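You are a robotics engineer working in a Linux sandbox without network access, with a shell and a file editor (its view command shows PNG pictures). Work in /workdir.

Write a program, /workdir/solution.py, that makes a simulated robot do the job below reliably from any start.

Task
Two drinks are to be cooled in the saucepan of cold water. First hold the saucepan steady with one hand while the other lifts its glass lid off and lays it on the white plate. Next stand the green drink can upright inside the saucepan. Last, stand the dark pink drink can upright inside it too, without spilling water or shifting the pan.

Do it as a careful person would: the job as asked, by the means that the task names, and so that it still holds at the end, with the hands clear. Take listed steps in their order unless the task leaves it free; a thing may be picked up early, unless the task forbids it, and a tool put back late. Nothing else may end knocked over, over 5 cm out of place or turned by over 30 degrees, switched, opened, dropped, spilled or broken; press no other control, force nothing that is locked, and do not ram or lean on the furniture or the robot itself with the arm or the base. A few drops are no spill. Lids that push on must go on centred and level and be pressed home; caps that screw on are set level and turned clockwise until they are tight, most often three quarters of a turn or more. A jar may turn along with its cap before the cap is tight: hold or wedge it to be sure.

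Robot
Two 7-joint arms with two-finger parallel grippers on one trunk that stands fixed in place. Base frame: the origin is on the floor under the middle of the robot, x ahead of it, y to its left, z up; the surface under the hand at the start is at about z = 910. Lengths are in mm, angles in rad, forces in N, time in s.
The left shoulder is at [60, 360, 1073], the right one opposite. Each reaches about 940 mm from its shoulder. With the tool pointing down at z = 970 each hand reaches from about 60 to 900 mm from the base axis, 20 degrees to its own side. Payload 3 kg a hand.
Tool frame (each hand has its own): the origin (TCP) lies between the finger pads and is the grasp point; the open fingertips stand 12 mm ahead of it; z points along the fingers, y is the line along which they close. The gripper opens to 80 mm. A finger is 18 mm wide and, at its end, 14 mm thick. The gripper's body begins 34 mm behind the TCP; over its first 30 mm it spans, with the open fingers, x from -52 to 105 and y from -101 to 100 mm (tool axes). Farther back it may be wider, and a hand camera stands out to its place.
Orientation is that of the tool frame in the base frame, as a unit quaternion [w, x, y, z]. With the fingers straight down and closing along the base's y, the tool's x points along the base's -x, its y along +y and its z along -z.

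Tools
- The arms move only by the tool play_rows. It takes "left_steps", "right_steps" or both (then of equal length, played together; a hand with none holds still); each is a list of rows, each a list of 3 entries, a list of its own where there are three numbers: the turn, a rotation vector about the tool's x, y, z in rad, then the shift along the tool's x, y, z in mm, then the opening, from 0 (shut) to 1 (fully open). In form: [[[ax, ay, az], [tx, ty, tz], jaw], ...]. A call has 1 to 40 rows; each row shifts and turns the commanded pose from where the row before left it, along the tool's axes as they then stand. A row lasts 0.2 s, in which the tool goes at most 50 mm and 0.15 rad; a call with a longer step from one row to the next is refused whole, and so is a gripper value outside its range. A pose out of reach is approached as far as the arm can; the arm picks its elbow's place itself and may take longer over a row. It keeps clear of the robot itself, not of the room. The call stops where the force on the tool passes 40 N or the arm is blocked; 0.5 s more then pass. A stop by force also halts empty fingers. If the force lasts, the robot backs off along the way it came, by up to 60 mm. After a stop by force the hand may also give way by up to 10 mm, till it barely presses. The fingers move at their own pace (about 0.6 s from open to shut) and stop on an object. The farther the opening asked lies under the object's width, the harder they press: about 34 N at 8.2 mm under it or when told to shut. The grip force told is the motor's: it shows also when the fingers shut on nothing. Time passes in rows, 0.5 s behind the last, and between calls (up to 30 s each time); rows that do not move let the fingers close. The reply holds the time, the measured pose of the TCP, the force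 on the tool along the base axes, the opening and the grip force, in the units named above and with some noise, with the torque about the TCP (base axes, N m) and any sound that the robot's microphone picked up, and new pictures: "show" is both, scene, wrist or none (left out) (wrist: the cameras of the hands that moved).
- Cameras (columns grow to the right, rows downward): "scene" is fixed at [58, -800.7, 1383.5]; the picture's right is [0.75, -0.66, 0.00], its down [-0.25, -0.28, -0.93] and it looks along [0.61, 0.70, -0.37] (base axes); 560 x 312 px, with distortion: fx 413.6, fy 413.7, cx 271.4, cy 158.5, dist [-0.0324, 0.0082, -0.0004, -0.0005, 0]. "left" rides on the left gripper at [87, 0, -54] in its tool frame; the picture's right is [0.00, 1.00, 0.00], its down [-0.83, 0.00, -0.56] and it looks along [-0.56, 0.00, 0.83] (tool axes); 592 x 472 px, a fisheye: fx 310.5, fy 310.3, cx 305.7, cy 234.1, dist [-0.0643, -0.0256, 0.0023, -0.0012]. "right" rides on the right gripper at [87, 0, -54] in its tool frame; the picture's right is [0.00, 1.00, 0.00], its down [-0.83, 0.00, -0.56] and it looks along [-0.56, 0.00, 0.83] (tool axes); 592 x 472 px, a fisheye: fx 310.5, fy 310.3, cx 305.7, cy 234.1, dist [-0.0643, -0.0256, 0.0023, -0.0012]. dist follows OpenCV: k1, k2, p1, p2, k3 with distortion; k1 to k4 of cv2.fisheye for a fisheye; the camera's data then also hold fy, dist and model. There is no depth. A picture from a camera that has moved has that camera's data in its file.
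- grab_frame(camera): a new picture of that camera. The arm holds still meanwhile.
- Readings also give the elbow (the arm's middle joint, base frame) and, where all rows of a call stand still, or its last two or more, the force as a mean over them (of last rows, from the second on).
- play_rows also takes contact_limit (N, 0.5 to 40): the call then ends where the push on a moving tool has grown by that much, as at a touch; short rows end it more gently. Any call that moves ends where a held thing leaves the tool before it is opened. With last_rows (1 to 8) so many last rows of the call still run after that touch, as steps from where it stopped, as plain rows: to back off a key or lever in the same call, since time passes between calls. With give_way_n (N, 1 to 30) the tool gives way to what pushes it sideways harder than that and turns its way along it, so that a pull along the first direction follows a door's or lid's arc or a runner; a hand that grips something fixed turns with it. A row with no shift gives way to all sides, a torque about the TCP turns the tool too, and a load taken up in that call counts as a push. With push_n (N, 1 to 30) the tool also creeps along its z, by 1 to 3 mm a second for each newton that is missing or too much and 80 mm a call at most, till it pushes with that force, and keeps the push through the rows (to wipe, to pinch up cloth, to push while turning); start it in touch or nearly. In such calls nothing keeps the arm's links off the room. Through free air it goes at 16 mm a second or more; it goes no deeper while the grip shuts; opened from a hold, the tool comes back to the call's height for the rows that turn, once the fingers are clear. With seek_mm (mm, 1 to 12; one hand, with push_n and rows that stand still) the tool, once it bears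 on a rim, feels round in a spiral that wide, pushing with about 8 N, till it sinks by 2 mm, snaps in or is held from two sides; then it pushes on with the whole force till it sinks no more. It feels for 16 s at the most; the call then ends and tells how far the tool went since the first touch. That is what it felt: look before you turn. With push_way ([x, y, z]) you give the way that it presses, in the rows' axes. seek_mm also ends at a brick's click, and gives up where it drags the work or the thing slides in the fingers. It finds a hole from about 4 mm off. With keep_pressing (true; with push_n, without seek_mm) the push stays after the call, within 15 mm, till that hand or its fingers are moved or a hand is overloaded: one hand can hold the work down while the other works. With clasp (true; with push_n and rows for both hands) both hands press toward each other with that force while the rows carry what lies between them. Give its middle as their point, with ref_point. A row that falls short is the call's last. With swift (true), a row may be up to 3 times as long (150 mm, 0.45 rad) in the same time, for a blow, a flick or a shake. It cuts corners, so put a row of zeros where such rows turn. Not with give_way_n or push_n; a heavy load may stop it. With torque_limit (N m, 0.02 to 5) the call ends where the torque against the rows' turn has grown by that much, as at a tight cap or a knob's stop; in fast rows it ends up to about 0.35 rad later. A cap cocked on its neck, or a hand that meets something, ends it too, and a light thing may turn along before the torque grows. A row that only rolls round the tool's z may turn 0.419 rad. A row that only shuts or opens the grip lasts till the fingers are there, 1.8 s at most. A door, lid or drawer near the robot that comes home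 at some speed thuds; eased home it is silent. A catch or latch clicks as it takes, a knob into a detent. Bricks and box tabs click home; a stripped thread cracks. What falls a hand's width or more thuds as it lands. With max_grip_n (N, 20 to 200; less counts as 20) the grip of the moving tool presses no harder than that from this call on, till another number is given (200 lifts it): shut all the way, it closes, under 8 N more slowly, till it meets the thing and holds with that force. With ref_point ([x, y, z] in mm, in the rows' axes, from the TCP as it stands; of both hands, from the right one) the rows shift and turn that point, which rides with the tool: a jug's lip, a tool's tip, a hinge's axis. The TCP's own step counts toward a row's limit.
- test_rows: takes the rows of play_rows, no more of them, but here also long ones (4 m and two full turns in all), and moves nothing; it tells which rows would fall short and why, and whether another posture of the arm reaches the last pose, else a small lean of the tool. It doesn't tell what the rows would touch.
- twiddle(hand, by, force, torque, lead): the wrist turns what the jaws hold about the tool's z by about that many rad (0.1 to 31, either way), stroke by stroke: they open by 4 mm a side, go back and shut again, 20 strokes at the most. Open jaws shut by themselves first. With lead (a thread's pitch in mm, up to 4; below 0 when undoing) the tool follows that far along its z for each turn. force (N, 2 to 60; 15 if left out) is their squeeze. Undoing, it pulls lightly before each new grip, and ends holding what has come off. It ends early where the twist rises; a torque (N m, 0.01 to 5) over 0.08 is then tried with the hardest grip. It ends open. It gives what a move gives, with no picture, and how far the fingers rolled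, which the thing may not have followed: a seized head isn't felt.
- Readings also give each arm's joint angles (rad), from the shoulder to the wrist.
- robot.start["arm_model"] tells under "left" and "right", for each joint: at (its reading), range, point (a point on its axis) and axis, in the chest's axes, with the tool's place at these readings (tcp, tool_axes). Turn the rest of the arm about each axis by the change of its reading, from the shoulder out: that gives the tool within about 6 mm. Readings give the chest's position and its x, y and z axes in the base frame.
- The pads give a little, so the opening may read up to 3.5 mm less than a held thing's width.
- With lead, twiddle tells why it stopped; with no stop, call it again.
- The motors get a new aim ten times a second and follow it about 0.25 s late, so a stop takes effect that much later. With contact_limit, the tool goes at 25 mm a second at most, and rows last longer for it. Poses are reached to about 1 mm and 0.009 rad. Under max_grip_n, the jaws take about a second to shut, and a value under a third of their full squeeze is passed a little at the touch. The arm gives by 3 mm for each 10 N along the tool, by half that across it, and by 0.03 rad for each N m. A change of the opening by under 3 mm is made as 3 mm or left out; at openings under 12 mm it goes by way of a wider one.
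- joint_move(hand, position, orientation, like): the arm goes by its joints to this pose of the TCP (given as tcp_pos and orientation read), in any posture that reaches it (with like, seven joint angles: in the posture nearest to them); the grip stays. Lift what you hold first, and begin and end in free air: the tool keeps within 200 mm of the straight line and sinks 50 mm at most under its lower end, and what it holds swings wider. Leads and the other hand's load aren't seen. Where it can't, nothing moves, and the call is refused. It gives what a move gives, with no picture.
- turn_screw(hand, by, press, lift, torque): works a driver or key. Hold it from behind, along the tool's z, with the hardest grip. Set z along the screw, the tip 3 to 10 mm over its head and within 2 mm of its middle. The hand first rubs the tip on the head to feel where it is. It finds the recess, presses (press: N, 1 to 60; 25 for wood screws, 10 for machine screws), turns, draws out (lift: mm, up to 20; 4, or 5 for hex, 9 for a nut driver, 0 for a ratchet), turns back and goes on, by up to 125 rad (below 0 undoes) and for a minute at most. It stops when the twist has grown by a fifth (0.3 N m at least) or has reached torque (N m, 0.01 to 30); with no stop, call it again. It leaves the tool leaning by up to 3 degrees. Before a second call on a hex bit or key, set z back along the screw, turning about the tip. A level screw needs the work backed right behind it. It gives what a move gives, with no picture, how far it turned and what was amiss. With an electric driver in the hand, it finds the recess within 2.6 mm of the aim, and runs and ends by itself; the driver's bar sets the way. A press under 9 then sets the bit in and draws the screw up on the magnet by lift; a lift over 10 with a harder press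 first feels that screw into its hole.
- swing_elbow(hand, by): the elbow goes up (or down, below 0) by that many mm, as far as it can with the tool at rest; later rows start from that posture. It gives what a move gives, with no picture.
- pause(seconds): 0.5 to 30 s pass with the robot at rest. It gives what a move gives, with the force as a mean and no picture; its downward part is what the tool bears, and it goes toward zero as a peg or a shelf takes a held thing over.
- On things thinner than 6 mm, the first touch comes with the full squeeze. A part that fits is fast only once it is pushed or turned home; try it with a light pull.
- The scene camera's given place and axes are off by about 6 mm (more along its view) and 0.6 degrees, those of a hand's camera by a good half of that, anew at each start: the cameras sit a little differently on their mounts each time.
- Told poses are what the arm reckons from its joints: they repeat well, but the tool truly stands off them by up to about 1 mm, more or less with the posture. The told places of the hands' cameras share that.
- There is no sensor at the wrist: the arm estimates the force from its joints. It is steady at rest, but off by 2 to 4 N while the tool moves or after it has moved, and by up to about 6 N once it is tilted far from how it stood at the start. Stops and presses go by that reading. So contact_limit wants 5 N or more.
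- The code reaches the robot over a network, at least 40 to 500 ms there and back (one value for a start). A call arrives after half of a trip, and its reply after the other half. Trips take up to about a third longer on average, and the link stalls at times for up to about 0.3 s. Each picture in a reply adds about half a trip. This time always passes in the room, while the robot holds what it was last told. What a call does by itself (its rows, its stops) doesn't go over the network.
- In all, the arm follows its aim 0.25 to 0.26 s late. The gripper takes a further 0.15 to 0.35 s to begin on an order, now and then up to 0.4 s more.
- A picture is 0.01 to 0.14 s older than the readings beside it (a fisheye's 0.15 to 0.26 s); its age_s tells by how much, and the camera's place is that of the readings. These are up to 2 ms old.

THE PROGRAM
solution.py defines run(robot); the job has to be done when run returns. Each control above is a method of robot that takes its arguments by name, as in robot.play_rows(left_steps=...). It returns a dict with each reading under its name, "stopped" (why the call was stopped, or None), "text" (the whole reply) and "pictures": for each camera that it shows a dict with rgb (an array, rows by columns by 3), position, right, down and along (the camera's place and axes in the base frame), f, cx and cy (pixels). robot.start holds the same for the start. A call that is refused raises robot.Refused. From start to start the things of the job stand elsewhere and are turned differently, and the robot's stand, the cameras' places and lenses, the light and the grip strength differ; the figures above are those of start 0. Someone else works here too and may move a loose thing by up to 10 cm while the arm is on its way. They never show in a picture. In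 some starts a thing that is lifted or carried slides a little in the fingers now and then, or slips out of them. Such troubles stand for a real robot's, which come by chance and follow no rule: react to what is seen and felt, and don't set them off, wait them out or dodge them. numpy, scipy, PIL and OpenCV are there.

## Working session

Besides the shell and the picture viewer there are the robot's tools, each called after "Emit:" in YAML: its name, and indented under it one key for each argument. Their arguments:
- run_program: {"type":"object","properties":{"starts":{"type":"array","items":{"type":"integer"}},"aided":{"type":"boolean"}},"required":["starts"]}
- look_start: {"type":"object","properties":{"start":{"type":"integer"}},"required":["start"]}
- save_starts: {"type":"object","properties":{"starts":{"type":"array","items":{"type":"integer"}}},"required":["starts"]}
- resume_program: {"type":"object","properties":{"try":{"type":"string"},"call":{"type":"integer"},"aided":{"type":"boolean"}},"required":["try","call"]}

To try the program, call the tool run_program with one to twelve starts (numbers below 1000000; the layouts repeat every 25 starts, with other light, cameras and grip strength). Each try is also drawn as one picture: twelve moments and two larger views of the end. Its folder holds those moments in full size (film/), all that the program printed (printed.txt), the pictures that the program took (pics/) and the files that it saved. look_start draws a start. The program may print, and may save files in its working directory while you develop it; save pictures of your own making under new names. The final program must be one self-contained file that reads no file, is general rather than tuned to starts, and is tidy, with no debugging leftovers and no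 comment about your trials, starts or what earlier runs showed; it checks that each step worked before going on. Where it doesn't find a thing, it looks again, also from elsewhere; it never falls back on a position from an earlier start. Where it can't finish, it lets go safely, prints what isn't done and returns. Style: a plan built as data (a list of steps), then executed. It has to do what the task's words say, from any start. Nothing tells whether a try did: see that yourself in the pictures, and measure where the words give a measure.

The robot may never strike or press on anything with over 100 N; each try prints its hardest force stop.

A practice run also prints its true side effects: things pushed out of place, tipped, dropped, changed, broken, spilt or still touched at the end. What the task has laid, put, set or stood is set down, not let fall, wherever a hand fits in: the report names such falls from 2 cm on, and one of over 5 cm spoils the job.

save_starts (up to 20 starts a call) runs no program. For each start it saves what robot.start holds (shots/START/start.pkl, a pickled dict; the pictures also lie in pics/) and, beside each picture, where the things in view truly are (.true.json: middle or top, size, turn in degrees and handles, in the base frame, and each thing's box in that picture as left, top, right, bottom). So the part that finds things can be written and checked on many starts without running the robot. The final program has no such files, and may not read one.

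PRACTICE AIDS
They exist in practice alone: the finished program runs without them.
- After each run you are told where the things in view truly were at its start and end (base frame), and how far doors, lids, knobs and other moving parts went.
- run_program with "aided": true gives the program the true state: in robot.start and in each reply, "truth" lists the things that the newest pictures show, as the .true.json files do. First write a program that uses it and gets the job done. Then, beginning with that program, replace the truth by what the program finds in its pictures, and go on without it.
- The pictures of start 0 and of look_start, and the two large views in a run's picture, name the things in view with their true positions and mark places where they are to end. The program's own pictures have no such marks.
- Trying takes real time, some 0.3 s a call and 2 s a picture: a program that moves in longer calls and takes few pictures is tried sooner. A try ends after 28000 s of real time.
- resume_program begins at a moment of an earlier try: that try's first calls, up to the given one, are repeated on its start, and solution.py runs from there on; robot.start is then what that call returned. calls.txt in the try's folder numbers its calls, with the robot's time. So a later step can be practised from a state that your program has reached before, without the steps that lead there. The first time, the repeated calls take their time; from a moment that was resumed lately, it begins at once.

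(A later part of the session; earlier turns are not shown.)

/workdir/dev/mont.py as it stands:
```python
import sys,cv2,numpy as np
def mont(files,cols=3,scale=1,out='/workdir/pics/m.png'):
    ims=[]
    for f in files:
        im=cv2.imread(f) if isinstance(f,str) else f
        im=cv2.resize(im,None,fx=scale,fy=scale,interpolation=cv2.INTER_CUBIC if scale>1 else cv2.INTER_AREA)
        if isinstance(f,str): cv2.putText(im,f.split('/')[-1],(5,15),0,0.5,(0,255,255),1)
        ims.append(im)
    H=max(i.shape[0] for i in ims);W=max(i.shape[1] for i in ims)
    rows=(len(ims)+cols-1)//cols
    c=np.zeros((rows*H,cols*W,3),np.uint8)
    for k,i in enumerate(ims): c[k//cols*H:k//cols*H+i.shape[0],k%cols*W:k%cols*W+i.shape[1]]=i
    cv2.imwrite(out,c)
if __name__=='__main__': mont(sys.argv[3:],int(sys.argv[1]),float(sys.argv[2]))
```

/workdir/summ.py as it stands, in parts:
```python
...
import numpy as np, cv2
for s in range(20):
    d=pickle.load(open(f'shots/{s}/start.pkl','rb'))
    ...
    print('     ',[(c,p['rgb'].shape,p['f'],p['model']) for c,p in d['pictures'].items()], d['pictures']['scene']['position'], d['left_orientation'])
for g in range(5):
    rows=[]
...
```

View /workdir/pics/m.png

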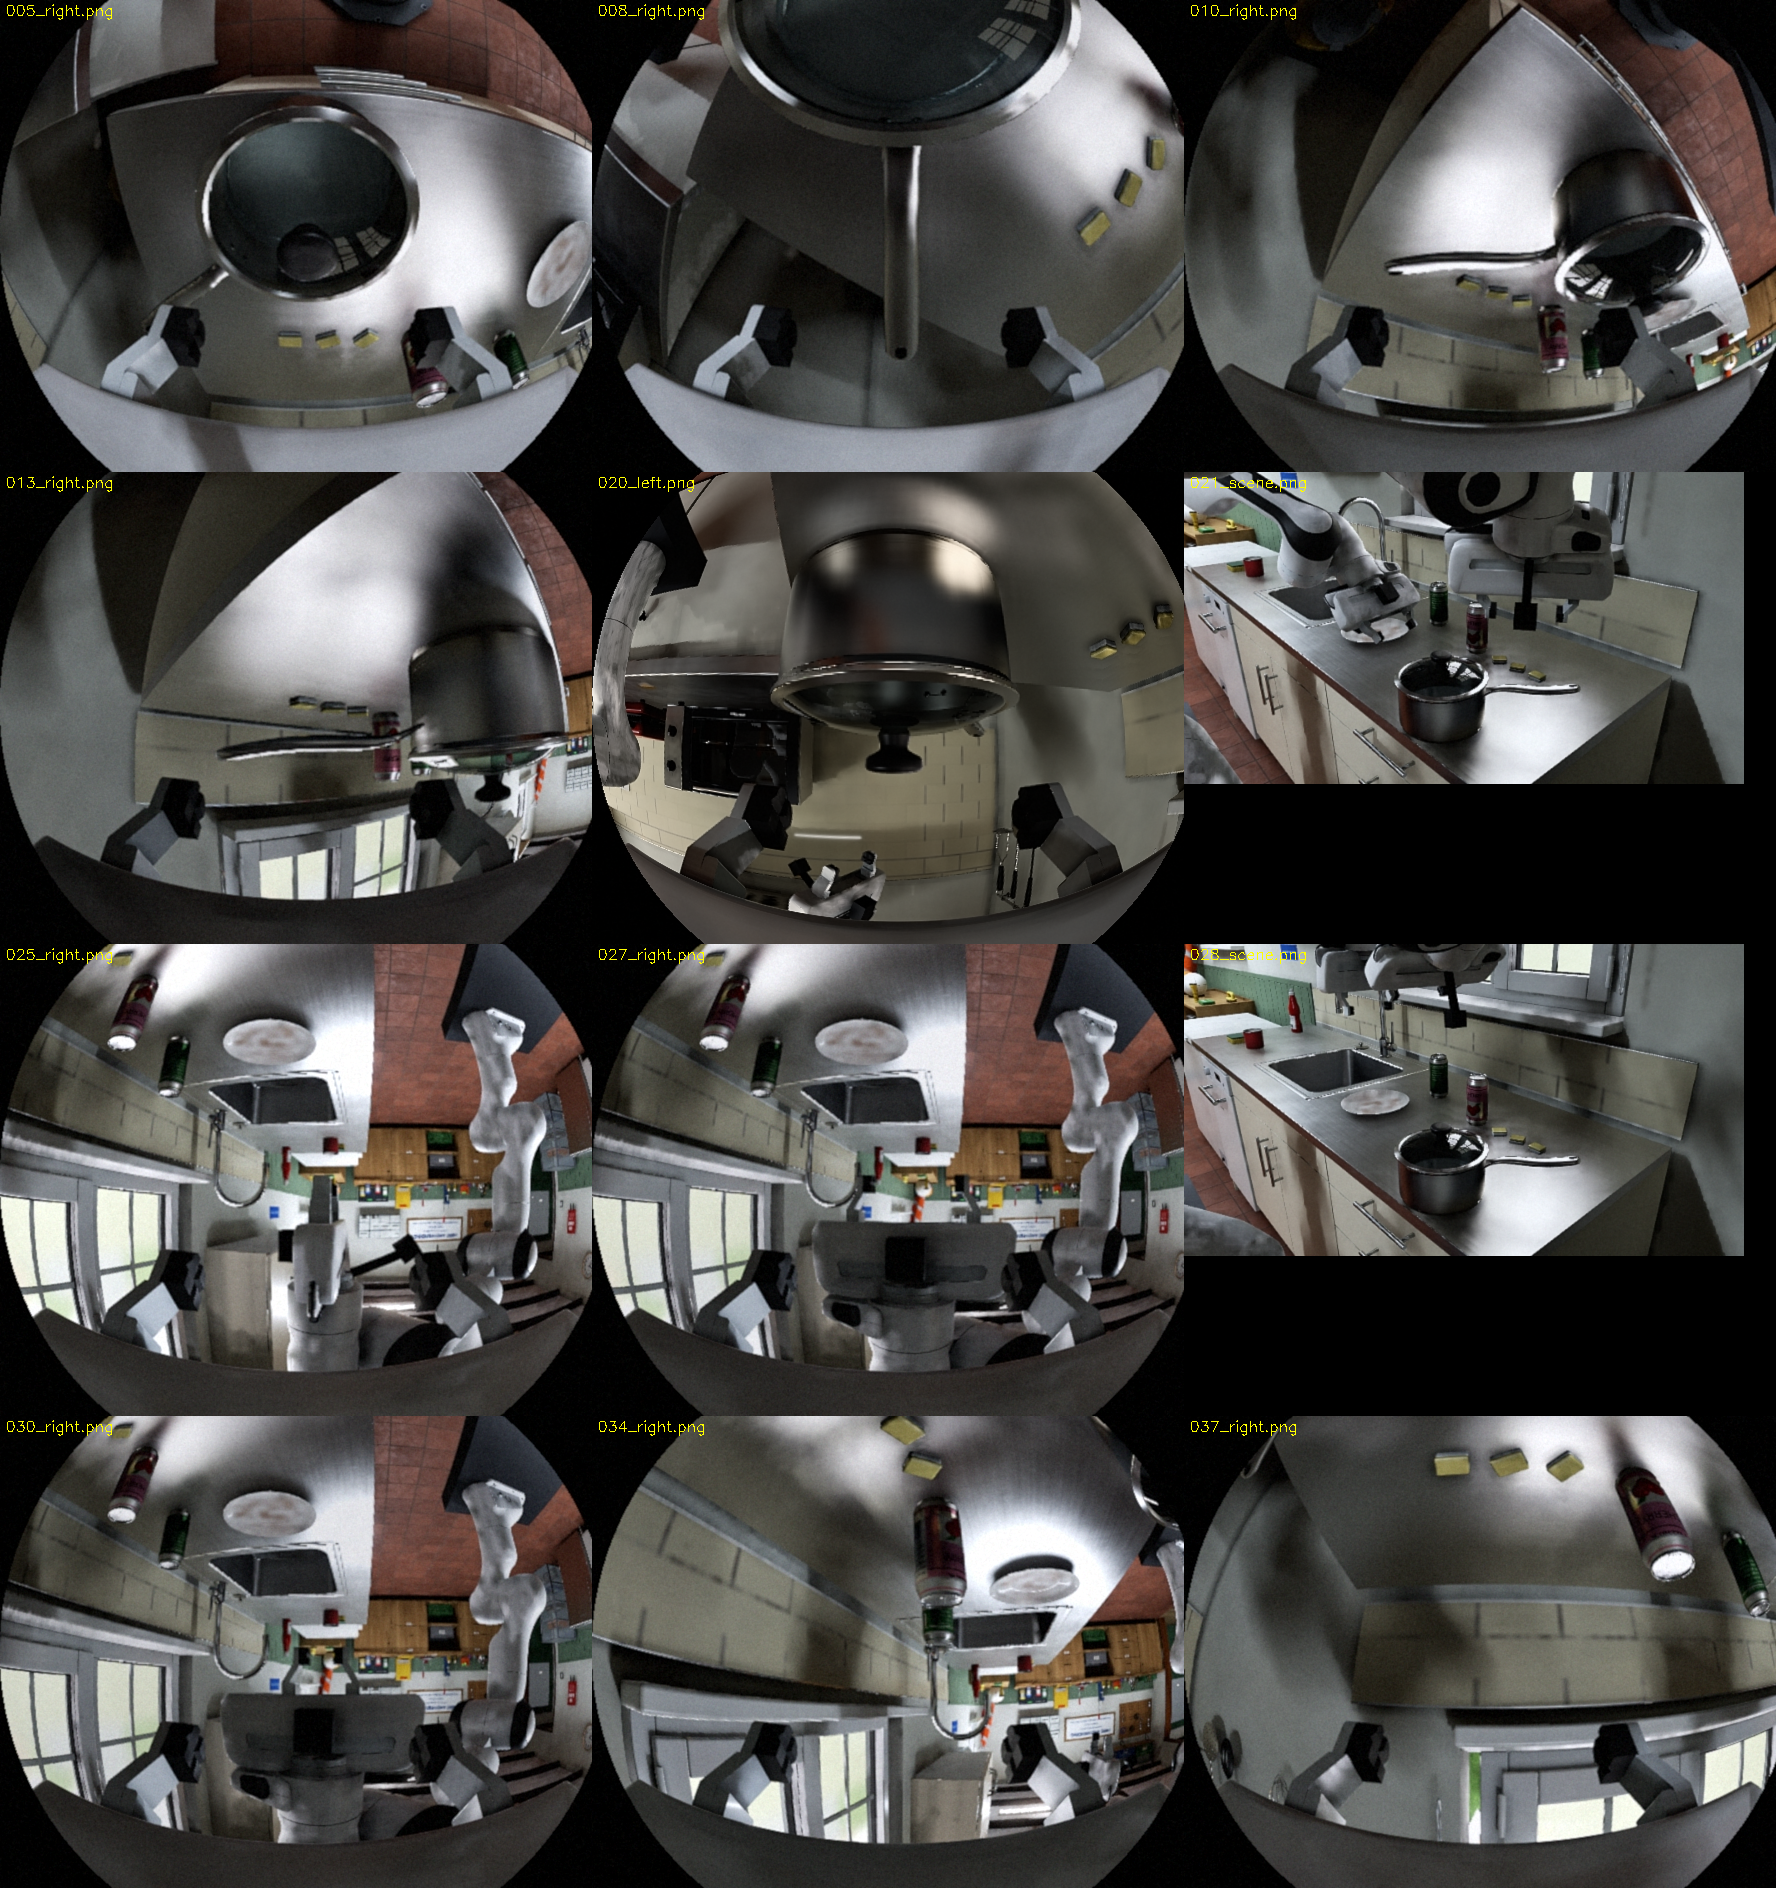

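```bash
cd /workdir; cat > dev/cam.py <<'E'
import numpy as np, cv2, json, pickle
def load(png):
    d=json.load(open(png[:-4]+'.json'))
    for k in ['position','right','down','along','dist']: d[k]=np.array(d[k],float)
    d['rgb']=cv2.imread(png)[:,:,::-1].copy(); return d
def project(c,P):
    P=np.asarray(P,float)-c['position']
    x,y,z=P@c['right'],P@c['down'],P@c['along']
    k=c['dist']
    if c['model']=='fisheye':
        r=np.hypot(x,y)+1e-9; t=np.arctan2(r,z); t2=t*t
        s=t*(1+t2*(k[0]+t2*(k[1]+t2*(k[2]+t2*k[3]))))/r
        s=np.where(t<1.35,s,1e3)
        u,v=x*s,y*s
    else:
        a,b=x/z,y/z; r2=a*a+b*b; g=1+r2*(k[0]+r2*(k[1]+r2*k[4]))
        u=a*g+2*k[2]*a*b+k[3]*(r2+2*a*a); v=b*g+k[2]*(r2+2*b*b)+2*k[3]*a*b
    return np.stack([c['f']*u+c['cx'],c['fy']*v+c['cy']],-1)
def ortho(c,o,ex,ey,xr,yr,s,grid=20,gamma=0.6):
    xs=np.arange(xr[0],xr[1],1/s); ys=np.arange(yr[1],yr[0],-1/s)
    X,Y=np.meshgrid(xs,ys)
    uv=project(c,np.array(o)+X[...,None]*np.array(ex)+Y[...,None]*np.array(ey)).astype(np.float32)
    im=cv2.remap(c['rgb'][:,:,::-1].copy(),uv[...,0],uv[...,1],cv2.INTER_CUBIC)
    im=((im/255.)**gamma*255).astype(np.uint8)
    ov=im.copy()
    for x in range(int(np.ceil(xr[0]/grid))*grid,xr[1],grid):
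        u=int((x-xr[0])*s); cv2.line(ov,(u,0),(u,9999),(0,255,255),1); cv2.putText(im,str(x),(u+1,10),0,0.35,(0,255,0),1); cv2.putText(ov,str(x),(u+1,10),0,0.35,(0,255,0),1)
    for y in range(int(np.ceil(yr[0]/grid))*grid,yr[1],grid):
        v=int((yr[1]-y)*s); cv2.line(ov,(0,v),(9999,v),(0,255,255),1); cv2.putText(im,str(y),(0,v-1),0,0.35,(0,255,0),1); cv2.putText(ov,str(y),(0,v-1),0,0.35,(0,255,0),1)
    return cv2.addWeighted(im,0.75,ov,0.25,0)
E
cat > dev/m1.py <<'E'
from cam import *; from mont import mont
L=lambda n: load(f'/workdir/runs/002_start0/pics/{n}.png')
a=np.radians(-52); e=[np.cos(a),np.sin(a),0]; n=[-np.sin(a),np.cos(a),0]
ims=[ortho(L('008_right'),[508,-265,996],e,n,(50,280),(-60,60),3.6),
ortho(L('013_right'),[508,-265,0],e,[0,0,1],(50,280),(930,1050),3.6),
ortho(L('020_left'),[508,-265,0],[.985,.17,0],[0,0,1],(-115,115),(905,1065),3.6),
ortho(L('025_right'),[500,0,1250],[-1,0,0],[0,0,1],(-120,170),(-30,170),2.8),
ortho(L('005_right'),[508,-265,1008],[1,0,0],[0,1,0],(-115,115),(-60,100),3.6),
ortho(L('034_right'),[787,-81,0],[.98,-.2,0],[0,0,1],(-115,115),(900,1060),3.6),
]
mont(ims,2)
E
cd dev; python3 m1.py
```

```text
(no output)
```

View /workdir/pics/m.png

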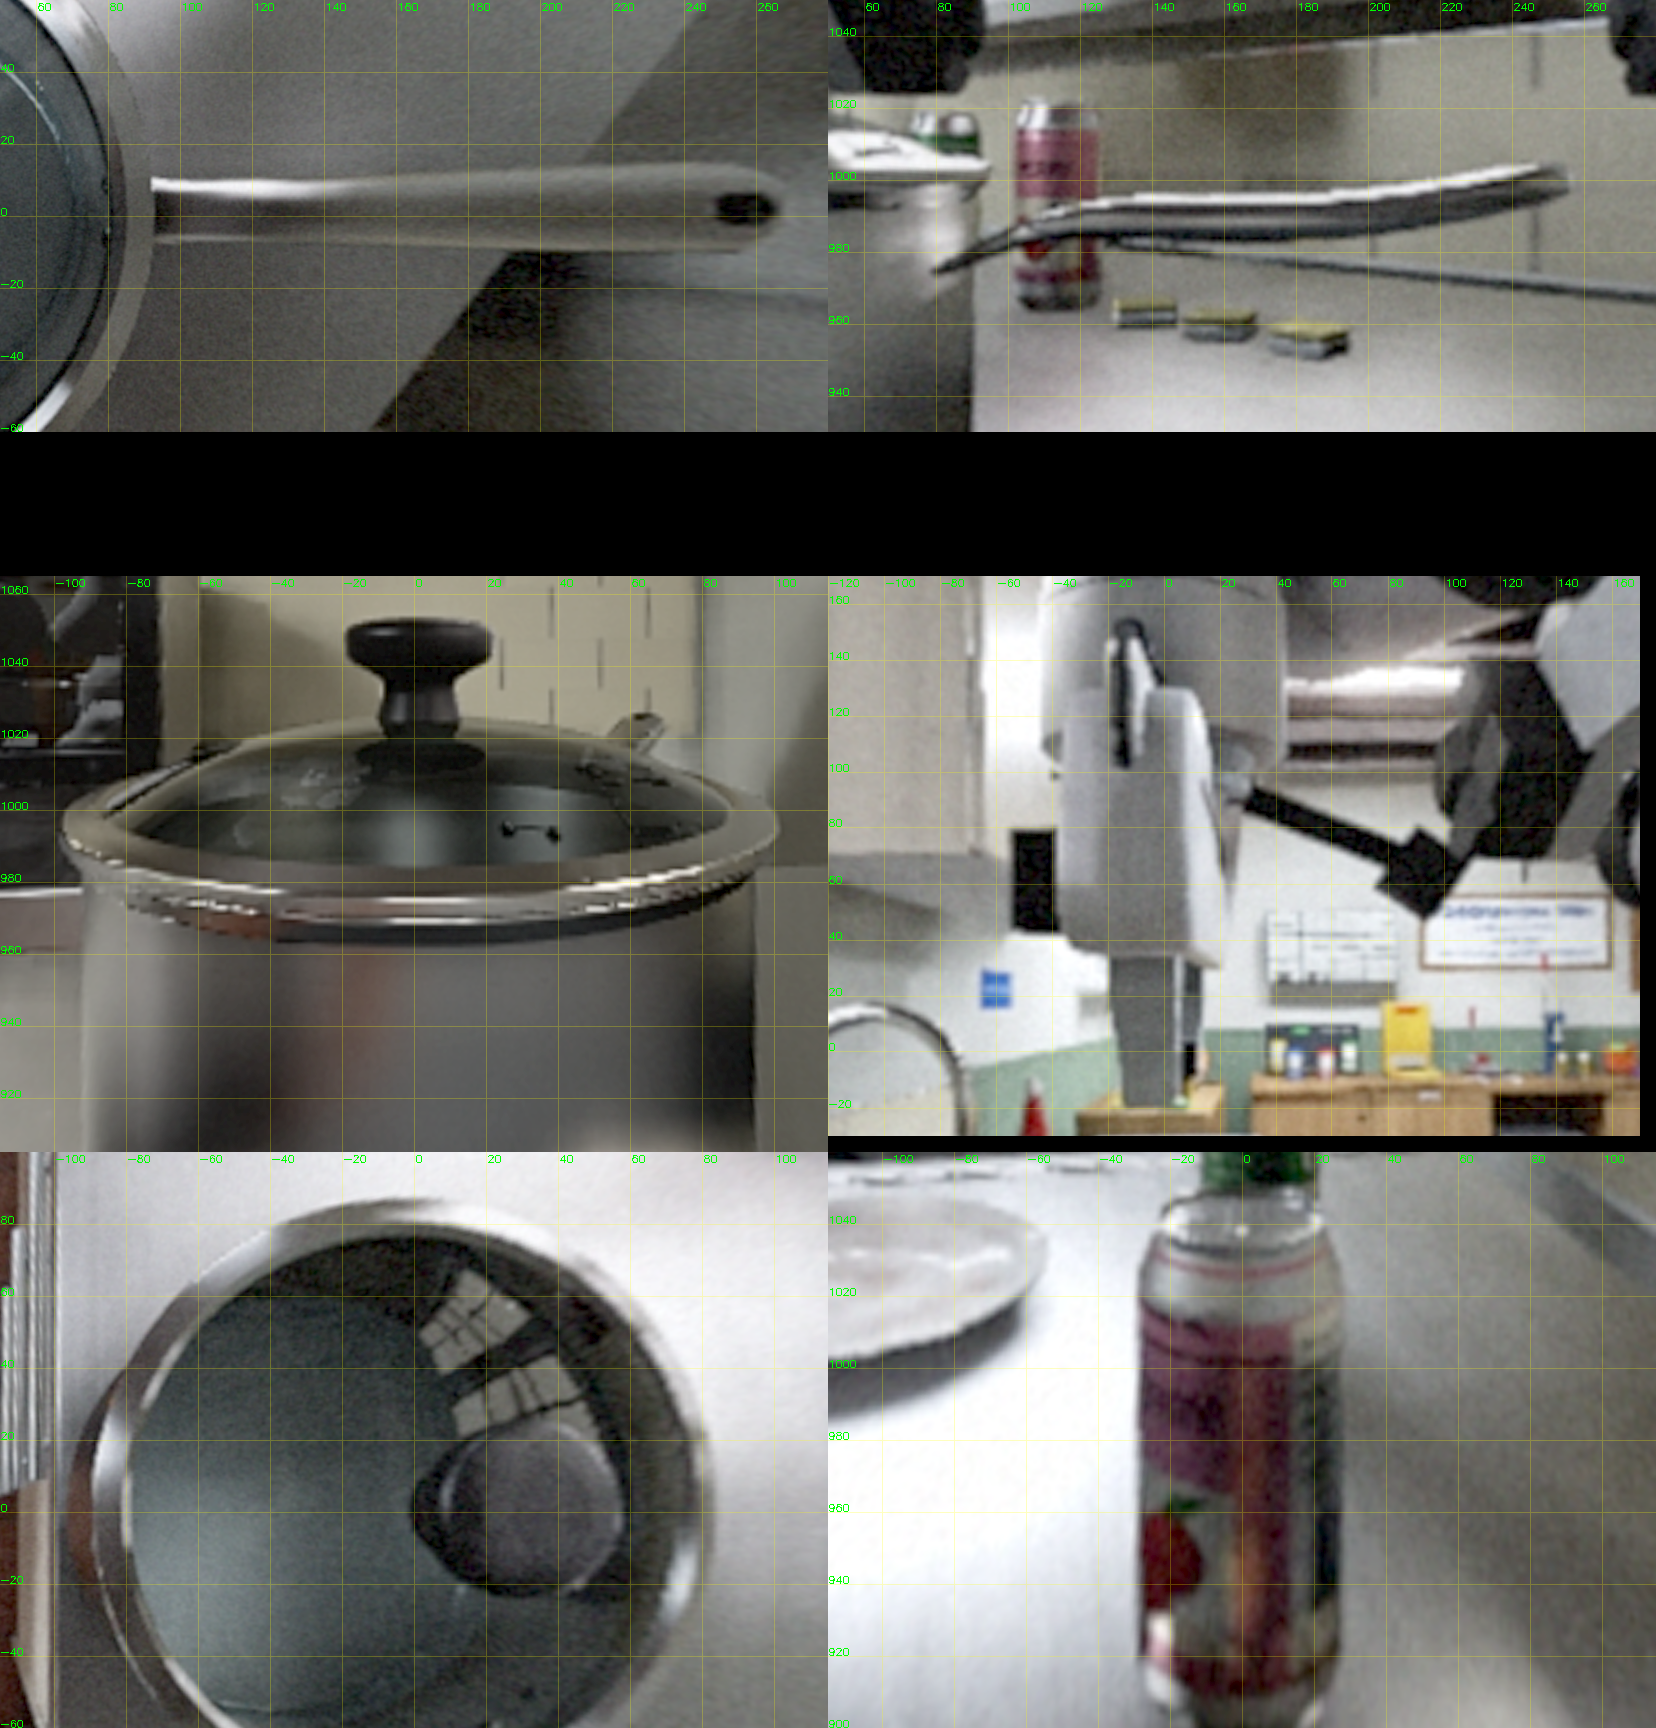

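```bash
cd /workdir/dev; cat > m2.py <<'E'
from cam import *; from mont import mont
L=lambda n: load(f'/workdir/runs/002_start0/pics/{n}.png')
ims=[]
for n,y in [('025_right',-100),('034_right',-100),('028_scene',-100)]:
    c=L(n); print(c['position'])
    ims.append(ortho(c,[0,y,0],[1,0,0],[0,0,1],(360,1120),(880,1300),1.1,grid=40))
    ims.append(ortho(c,[0,y,0],[1,0,0],[0,0,1],(900,1160),(1060,1210),3.2,grid=20))
mont(ims,2)
E
python3 m2.py; cd ..; sed -i 's/for s in range(20)/for s in range(20,30)/; s/for g in range(5)/for g in range(0)/' summ.py; python3 summ.py | grep -v radial
```

```text
[ 462.6 -345.6 1268.6]
[ 726.1 -392.5 1156. ]
[  58.  -800.7 1383.5]
20 tablet[708, 466, 917] nk can[637, 511, 977] nk can[878, 499, 977]  plate[348, 666, 920] an lid[633, 216, 1025]-19
21 tablet[730, -121, 917] tablet[730, -181, 917] tablet[730, -241, 917] nk can[641, 75, 977] nk can[884, 23, 977]  plate[547, 273, 920] an lid[464, -154, 1025]-103
22 tablet[780, -171, 917] tablet[780, -231, 917] tablet[780, -291, 917] nk can[888, -127, 977] nk can[931, -247, 977]  plate[578, 182, 920] an lid[565, -127, 1025]-121
23 tablet[730, -170, 917] tablet[730, -230, 917] tablet[730, -290, 917] nk can[860, -228, 977] nk can[876, 282, 977]  plate[480, 247, 920] an lid[398, -201, 1025]-8
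24 tablet[780, -171, 917] tablet[780, -231, 917] tablet[780, -291, 917] nk can[820, 100, 977] nk can[908, 97, 977]  plate[786, 288, 920] an lid[530, -316, 1025]104
25 tablet[780, -230, 917] tablet[780, -290, 917] nk can[787, -81, 977] nk can[840, 143, 977]  plate[642, 200, 920] an lid[508, -265, 1025]-52
26 tablet[730, -120, 917] tablet[730, -180, 917] tablet[730, -240, 917] nk can[786, 210, 977] nk can[855, 75, 977]  plate[564, 270, 920] an lid[448, -58, 1025]-94  spout[842, 704, 1182]
27 tablet[630, -321, 917] tablet[630, -381, 917] tablet[630, -441, 917] nk can[718, -55, 977] nk can[826, 98, 977]  plate[557, 152, 920] an lid[412, -126, 1025]-89  spout[742, 504, 1182]
28 tablet[730, -121, 917] tablet[730, -181, 917] tablet[730, -241, 917] nk can[677, 193, 977] nk can[696, 76, 977]  plate[492, 218, 920] an lid[437, -70, 1025]-167
29 tablet[730, -171, 917] tablet[730, -231, 917] tablet[730, -291, 917] nk can[784, 7, 977] nk can[926, -21, 977]  plate[499, 18, 920] an lid[519, -259, 1025]-90
```

View /workdir/pics/m.png

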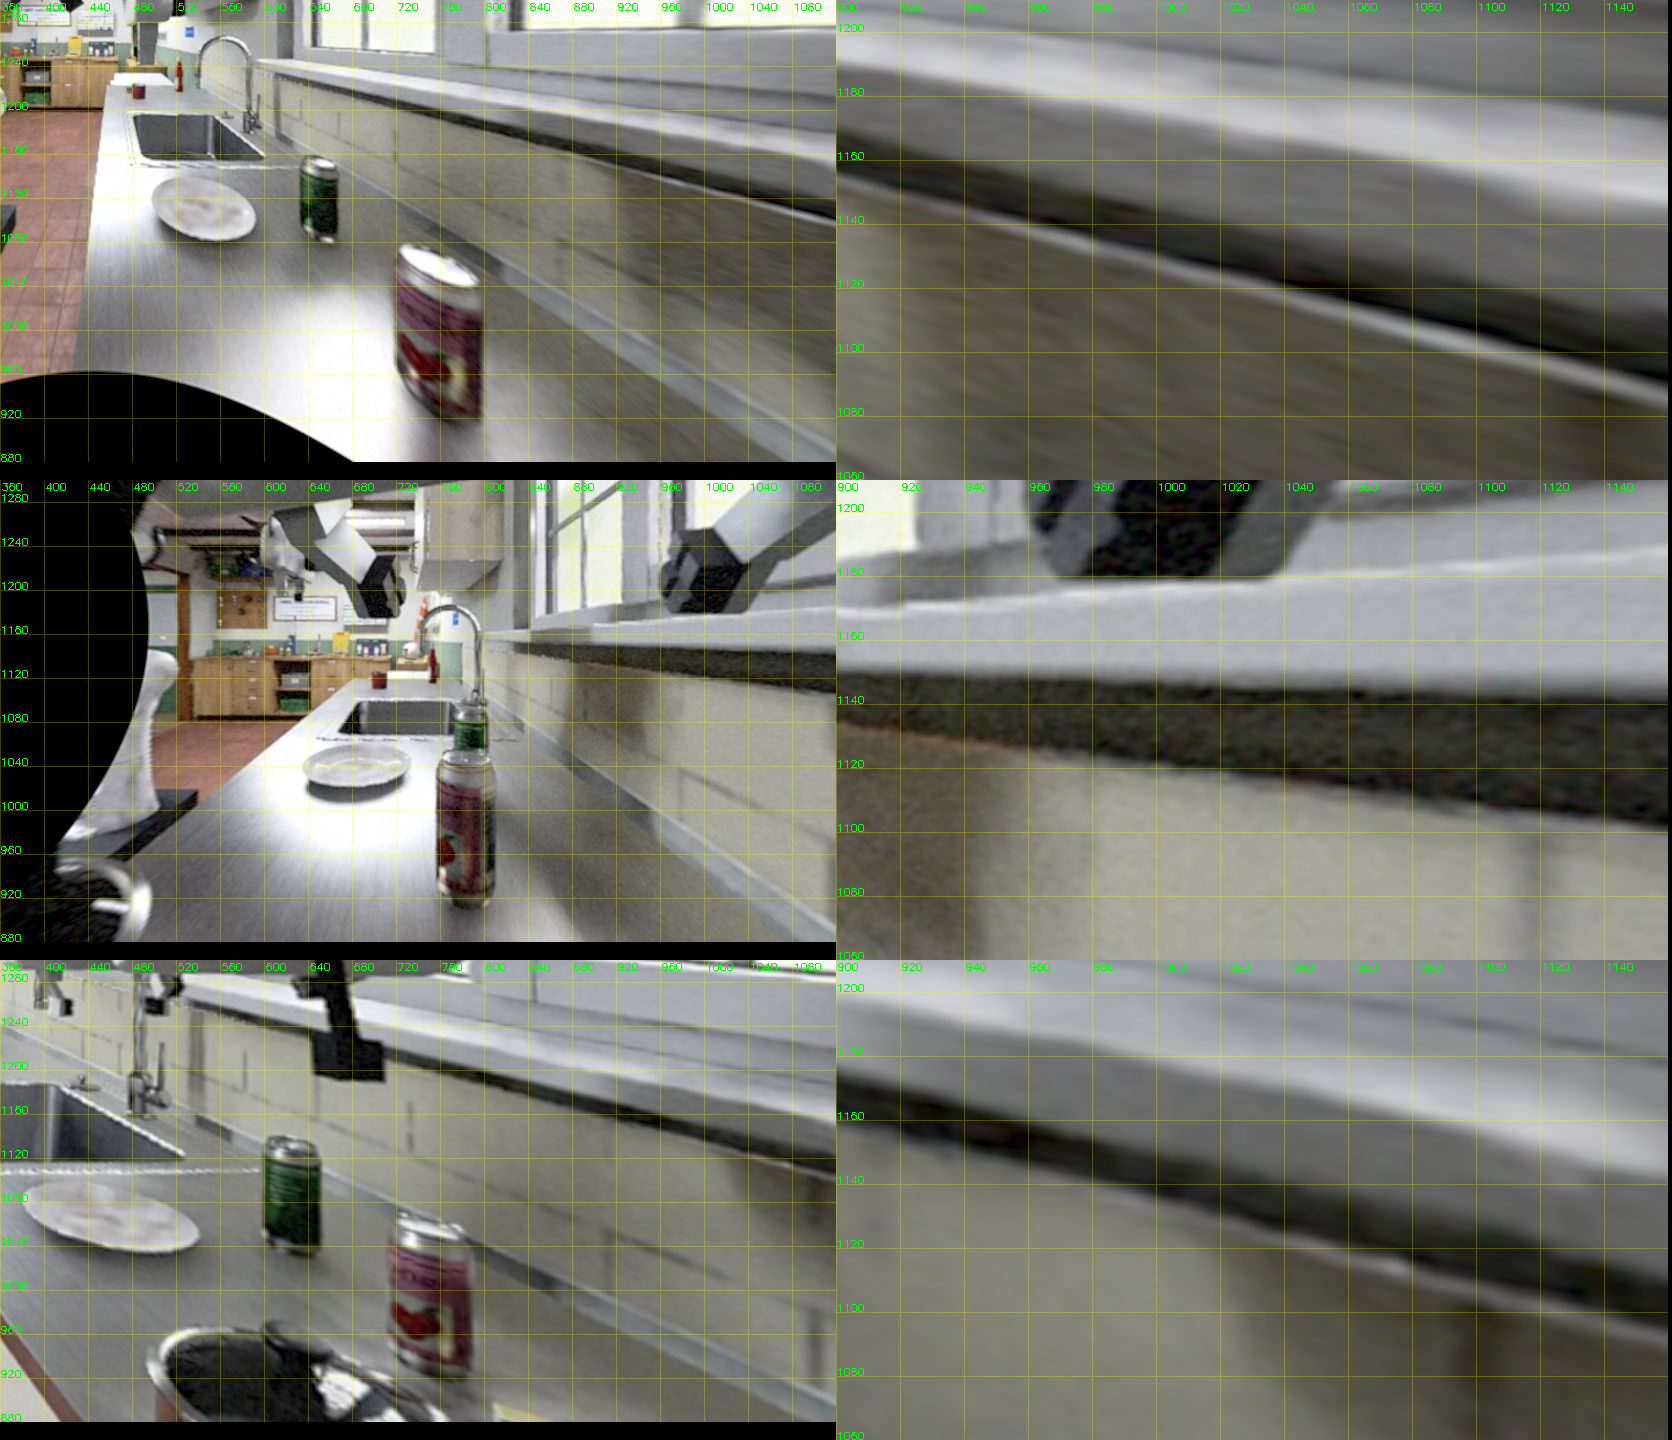

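```bash
cd /workdir; python3 dev/mont.py 3 1 shots/20/pics/000_{scene,right,left}.png shots/24/pics/000_{scene,right,left}.png; python3 -c "
import pickle,json
d=pickle.load(open('shots/20/start.pkl','rb')); print(d['text']); print(d['pictures']['scene']['position'])
for o in json.load(open('shots/20/pics/000_left.true.json'))['things']: print(o)"
```

```text
time_s: 0.0
left_tcp_pos: [412.0, 530.6, 1214.6]
left_orientation: [0.0, 0.0, 1.0, 0.0]
left_contact_force: [0.0, 0.0, 0.0]
left_wrist_torque: [0.0, 0.0, 0.0]
left_width: 79.9
left_grasp_force: 0.2
left_joint angles: [-0.393, -0.529, -0.045, 2.225, -0.023, 1.447, -0.429]
left_elbow: [-23.0, 329.9, 1387.1]
right_tcp_pos: [484.6, 7.2, 1192.6]
right_orientation: [-0.001, 0.0, 1.0, 0.0]
right_contact_force: [0.0, 0.0, 0.0]
right_wrist_torque: [0.0, 0.0, 0.0]
right_width: 79.9
right_grasp_force: 0.1
right_joint angles: [0.637, -0.005, 0.077, 1.759, 0.0, 1.388, 0.712]
right_elbow: [121.0, -307.0, 1388.9]
chest position: [-0.1, -0.2, 1072.9]
chest axes: [[1.0, 0.0, 0.0], [0.0, 1.0, 0.0], [0.0, 0.0, 1.0]]
[1371.7   24.1 1398.7]
{'name': 'saucepan', 'centre': [711.0, 188.0, 959.0], 'size': [344.0, 178.0, 97.0], 'yaw': -19.0, 'tilt': 0, 'foot_top_z': [910.0, 1007.0], 'handles': [[815.0, 152.0, 995.0]], 'box': [71, 222, 178, 371]}
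{'name': 'saucepan lid', 'centre': [633.0, 216.0, 1025.0], 'size': [180.0, 180.0, 58.0], 'yaw': -19.0, 'tilt': 0, 'foot_top_z': [996.0, 1055.0], 'handles': [[633.0, 216.0, 1049.0]], 'box': [64, 253, 157, 342]}
{'name': 'greasy plate', 'centre': [348.0, 666.0, 920.0], 'size': [200.0, 197.0, 20.0], 'yaw': 104.0, 'tilt': 0, 'foot_top_z': [910.0, 930.0], 'box': [334, -10, 514, 170]}
{'name': 'drink can', 'centre': [637.0, 511.0, 977.0], 'size': [58.0, 58.0, 134.0], 'yaw': -48.0, 'tilt': 0, 'foot_top_z': [910.0, 1044.0], 'box': [267, 258, 316, 351]}
{'name': 'drink can', 'centre': [878.0, 499.0, 977.0], 'size': [58.0, 58.0, 134.0], 'yaw': -163.0, 'tilt': 0, 'foot_top_z': [910.0, 1044.0], 'box': [273, 351, 306, 416]}
{'name': 'dishwasher tablet', 'centre': [708.0, 466.0, 917.0], 'size': [36.0, 26.0, 15.0], 'yaw': -175.0, 'tilt': 0, 'foot_top_z': [910.0, 925.0], 'box': [259, 293, 273, 314]}
```

View /workdir/pics/m.png

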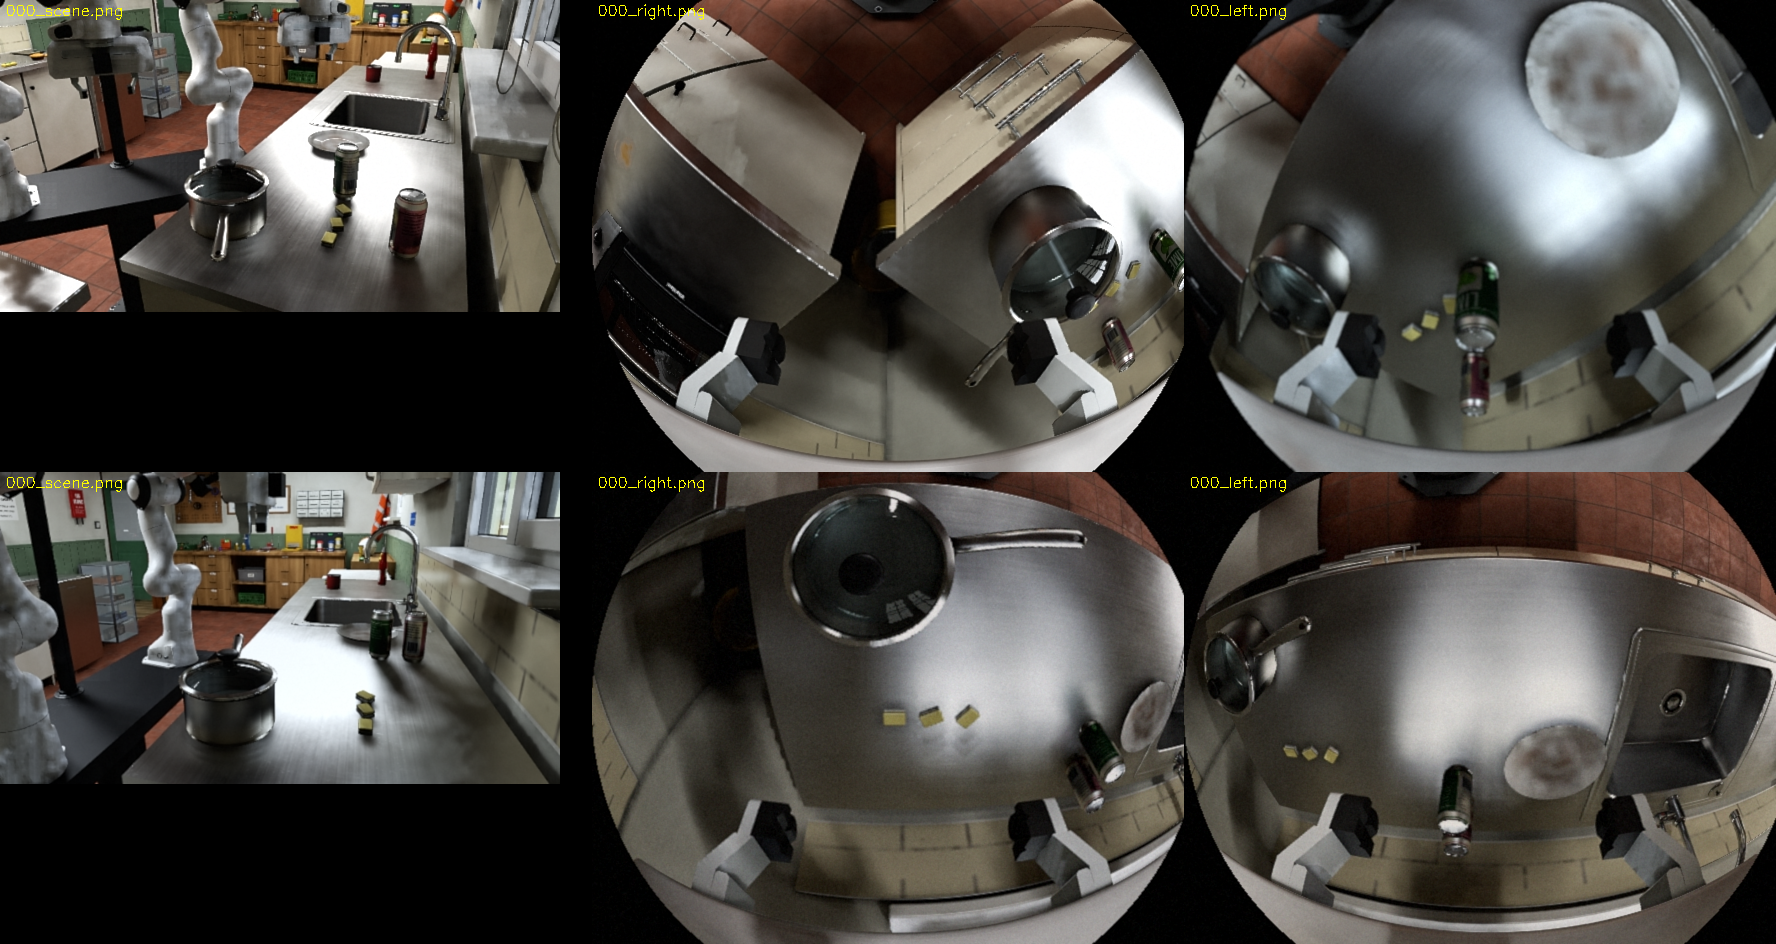

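```bash
cd /workdir/dev; python3 -c "import torch" 2>&1 | tail -1; pip list 2>/dev/null | head -30; free -g | head -2; cat > kin0.py <<'E'
import numpy as np, re, pickle
from base0 import *
DH=[(0,333,0),(0,0,-90),(0,316,90),(82.5,0,90),(-82.5,384,-90),(0,0,90),(88,0,90)]
def std(h,q):
    q=np.array(q,float); m=-1 if h=='left' else 1
    return np.array([m*q[0],q[1],m*q[2],-q[3],m*q[4],np.pi-q[5],m*q[6]])
def frames(h,q):
    T=np.eye(4); T[:3,3]=[60,360 if h=='left' else -360,740]; out=[]
    for (a,d,al),t in zip(DH,std(h,q)):
        ca,sa=np.cos(np.radians(al)),np.sin(np.radians(al)); c,s=np.cos(t),np.sin(t)
        T=T@np.array([[c,-s,0,a],[s*ca,c*ca,-sa,-d*sa],[s*sa,c*sa,ca,d*ca],[0,0,0,1]]); out.append(T)
    E=np.diag([-1.,-1,1,1]);E[2,3]=207
    out.append(T@E); return out
def jac(h,q):
    F=frames(h,q); m=-1 if h=='left' else 1; sg=[m,1,m,-1,m,-1,m]
    return F[-1],np.array([np.r_[np.cross(f[:3,2],F[-1][:3,3]-f[:3,3])/1000,f[:3,2]]*s for f,s in zip(F,sg)]).T
if __name__=='__main__':
    st=pickle.load(open('../shots/0/start.pkl','rb'))
    Q={h:np.array(st[h+'_joint angles']) for h in ['left','right']}
    for h in Q: print(np.round(frames(h,Q[h])[-1],3))
    for l in open('../runs/002_start0/printed.txt'):
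        if l.startswith('right_joint angles: [1.6'): Q['right']=np.array(eval(l.split(':')[1]))
        if not l.startswith('go'): continue
        h=l.split()[1]; g=re.findall(r'\[[^\]]*\]',l); q1=np.array(eval(g[2]))
        T0=frames(h,Q[h])[-1];T1=frames(h,q1)[-1]; q=Q[h].copy()
        rv=Rot.from_matrix(T0[:3,:3].T@T1[:3,:3]).as_rotvec()
        for t in np.linspace(0,1,30):
            p=T0[:3,3]*(1-t)+T1[:3,3]*t; R=T0[:3,:3]@Rot.from_rotvec(rv*t).as_matrix()
            for _ in range(2):
                T,J=jac(h,q); q+=np.linalg.pinv(J)@np.r_[(p-T[:3,3])/1000,Rot.from_matrix(R@T[:3,:3].T).as_rotvec()]
        print(h,g[0],np.round(T1[:3,3]-eval(g[0]),1),np.round(q-q1,2),np.round(frames(h,q)[3][:3,3]-eval(g[3])),np.round(q1-Q[h],2))
        Q[h]=q1
E
python3 kin0.py
```

```text
ModuleNotFoundError: No module named 'torch'
               total        used        free      shared  buff/cache   available
Mem:               3           0           3           0           0           3
[[-1.000000e+00  1.000000e-03 -0.000000e+00  5.597320e+02]
 [ 1.000000e-03  1.000000e+00  0.000000e+00  9.683900e+01]
 [ 0.000000e+00  0.000000e+00 -1.000000e+00  1.246248e+03]
 [ 0.000000e+00  0.000000e+00  0.000000e+00  1.000000e+00]]
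[[-1.000000e+00  3.000000e-03 -2.000000e-03  4.894160e+02]
 [ 3.000000e-03  1.000000e+00 -1.000000e-03 -2.537050e+02]
 [ 2.000000e-03 -1.000000e-03 -1.000000e+00  1.243228e+03]
 [ 0.000000e+00  0.000000e+00  0.000000e+00  1.000000e+00]]
right [470, -265, 1150] [-0.4  0.  -1. ] [ 0.  0. -0.  0. -0. -0.  0.] [ 1. -0.  0.] [ 0.   -0.07 -0.01  0.31  0.   -0.23 -0.02]
right [590, -370, 1080] [ 1.  -0.7  1.8] [ 0.  0. -0.  0. -0. -0.  0.] [-0. -0.  0.] [-0.2   0.38 -0.04 -0.2  -0.03 -0.18  0.7 ]
right [480, -480, 1120] [ 1.  -0.5 -0.8] [ 0. -0. -0.  0. -0. -0.  0.] [0. 0. 0.] [ 0.14 -0.46 -0.46  0.38  0.12 -0.15 -1.93]
right [500, -500, 1030] [-0.8 -1.5 -0.7] [ 0. -0. -0.  0. -0. -0.  0.] [-0. -0. -0.] [ 0.38  0.04 -0.49  0.16  0.57 -0.4  -0.63]
right [480, -480, 1200] [-0.   1.6  0.7] [ 0. -0. -0.  0. -0. -0.  0.] [-0. -1.  0.] [-0.4  -0.08  0.54 -0.34 -0.59  0.61  0.71]
left [500, -60, 1200] [ 0.9  0.3 -0.2] [ 0.01  0.   -0.01  0.   -0.   -0.    0.  ] [ 0.  0. -0.] [ 0.12 -0.04  0.1   0.26  0.26 -0.47 -1.28]
left [490, -140, 1070] [1.2 1.6 0.9] [ 0.01 -0.   -0.01 -0.    0.    0.   -0.  ] [-0. -1.  1.] [ 0.04  0.16  0.12  0.24  0.77 -0.66 -0.62]
left [500, 0, 1250] [-0.2 -0.9  0.8] [ 0.01 -0.   -0.01  0.    0.   -0.   -0.  ] [-0. -0.  0.] [-0.05 -0.1  -0.12 -0.53 -1.03  1.15  2.11]
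right [480, -250, 1300] [-0.6 -0.6  0.2] [ 0. -0. -0.  0. -0. -0.  0.] [ 0.  1. -0.] [ 0.46 -0.04 -0.08 -0.1   0.52  0.11 -0.45]
left [500, -50, 1250] [ 0.   0.2 -0.7] [ 0.01 -0.   -0.01  0.    0.   -0.   -0.  ] [-1. -1. -1.] [-0.01  0.12  0.1  -0.14 -0.03  0.03 -1.49]
left [500, -50, 1250] [-0.1 -0.3  0.3] [-0.  0.  0. -0. -0.  0.  0.] [1. 0. 0.] [ 0.    0.    0.   -0.   -0.01  0.    0.  ]
left [500, 250, 1250] [ 0.3  1.3 -0.6] [-0.04 -0.    0.03 -0.    0.01  0.   -0.01] [-1. -3. -0.] [-0.28 -0.48 -0.27  0.55  0.06 -0.07  1.02]
right [760, -300, 1180] [ 0.4  0.2 -0.7] [ 0.02  0.01 -0.03 -0.    0.01  0.01 -0.  ] [-0.  3. -0.] [-0.1   0.98 -0.19 -0.72  0.41  0.09 -0.24]
right [700, -250, 1200] [-0.4  1.4 -0.1] [ 0.04 -0.   -0.04 -0.   -0.    0.    0.  ] [-0. -1.  0.] [ 0.39 -0.42  0.01  0.5  -1.27 -0.75  2.01]
right [500, -250, 1250] [-0.3 -0.5  0.8] [-0.05  0.01  0.04  0.    0.02 -0.   -0.02] [-3.  6.  1.] [ 0.09 -0.36  0.09 -0.03  0.05  0.94  0.06]
right [550, -250, 1250] [-0.4  0.4  0.4] [ 0. -0. -0. -0. -0.  0.  0.] [ 1. -0. -0.] [ 0.13  0.1  -0.17 -0.15  0.01 -0.02 -0.08]
right [500, -250, 1250] [ 0.3  0.4 -0.3] [ 0. -0. -0. -0. -0.  0.  0.] [ 1. -1. -1.] [-0.14 -0.09  0.18  0.16 -0.01  0.01  0.09]
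```

```bash
cd /workdir/dev; cat > m3.py <<'E'
from cam import *; from mont import mont; from kin0 import *
SP=[(0,0,-60,0,64),(0,0,0,-90,64),(0,0,0,-180,66),(1,0,0,60,64),(1,0,-80,30,62),(1,0,-160,0,60),
(2,0,0,-95,60),(2,45,30,-40,58),(2,82,55,0,58),(3,0,0,55,58),(3,-50,45,30,58),(3,-82,105,0,60),
(4,0,0,-225,58),(4,0,40,-180,48),(4,0,78,-130,32),(4,0,88,-85,32),(4,0,92,-45,36),(4,0,80,0,52),(4,0,5,0,56),
(5,45,5,0,52),(5,88,35,0,50),(5,88,-15,0,48),(6,0,0,70,47),(6,45,45,84,32)]
SP+=[(7,0,y,z,r) for y in (-78,-39,0,39,78) for z,r in ((-55,27),(-80,31))]+[(7,92,0,-62,21),(7,60,0,-78,14),(7,-36,0,-58,24)]
def draw(png,Q):
    c=load(png); im=cv2.resize(((c['rgb'][:,:,::-1]/255.)**.7*255).astype(np.uint8),None,fx=1.45,fy=1.45)
    for h,q in Q.items():
        F=frames(h,q)
        for k,x,y,z,r in SP:
            p=(F[k]@[x,y,z,1])[:3]; d=p-c['position']
            if d@c['along']<150 or d@c['along']/np.linalg.norm(d)<0.45: continue
            a=np.cross(d,[0,0,1]);a/=np.linalg.norm(a);b=np.cross(d,a);b/=np.linalg.norm(b)
            t=np.linspace(0,6.3,30)[:,None]
            cv2.polylines(im,[(project(c,p+r*(np.cos(t)*a+np.sin(t)*b))*1.45).astype(np.int32)],False,(0,255,0),1)
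    for x in (0,-100): 
        P=np.array([[x,0,740],[x,0,1500]])
        if ((P-c['position'])@c['along']>300).all(): cv2.polylines(im,[(project(c,P)*1.45).astype(np.int32)],False,(0,0,255),1)
    return im
ims=[]
for n,k in [('025_right',7),('027_right',8)]:
    l=pickle.load(open(f'../runs/002_start0/snap{k:02d}.pkl','rb'))['last']
    ims.append(draw(f'../runs/002_start0/pics/{n}.png',{'left':l['left_joint angles']})[200:660])
for s in (20,3,13,1):
    l=pickle.load(open(f'../shots/{s}/start.pkl','rb'))
    ims.append(draw(f'../shots/{s}/pics/000_scene.png',{h:l[h+'_joint angles'] for h in ('left','right')}))
mont(ims,2)
E
python3 m3.py
```

```text
(no output)
```

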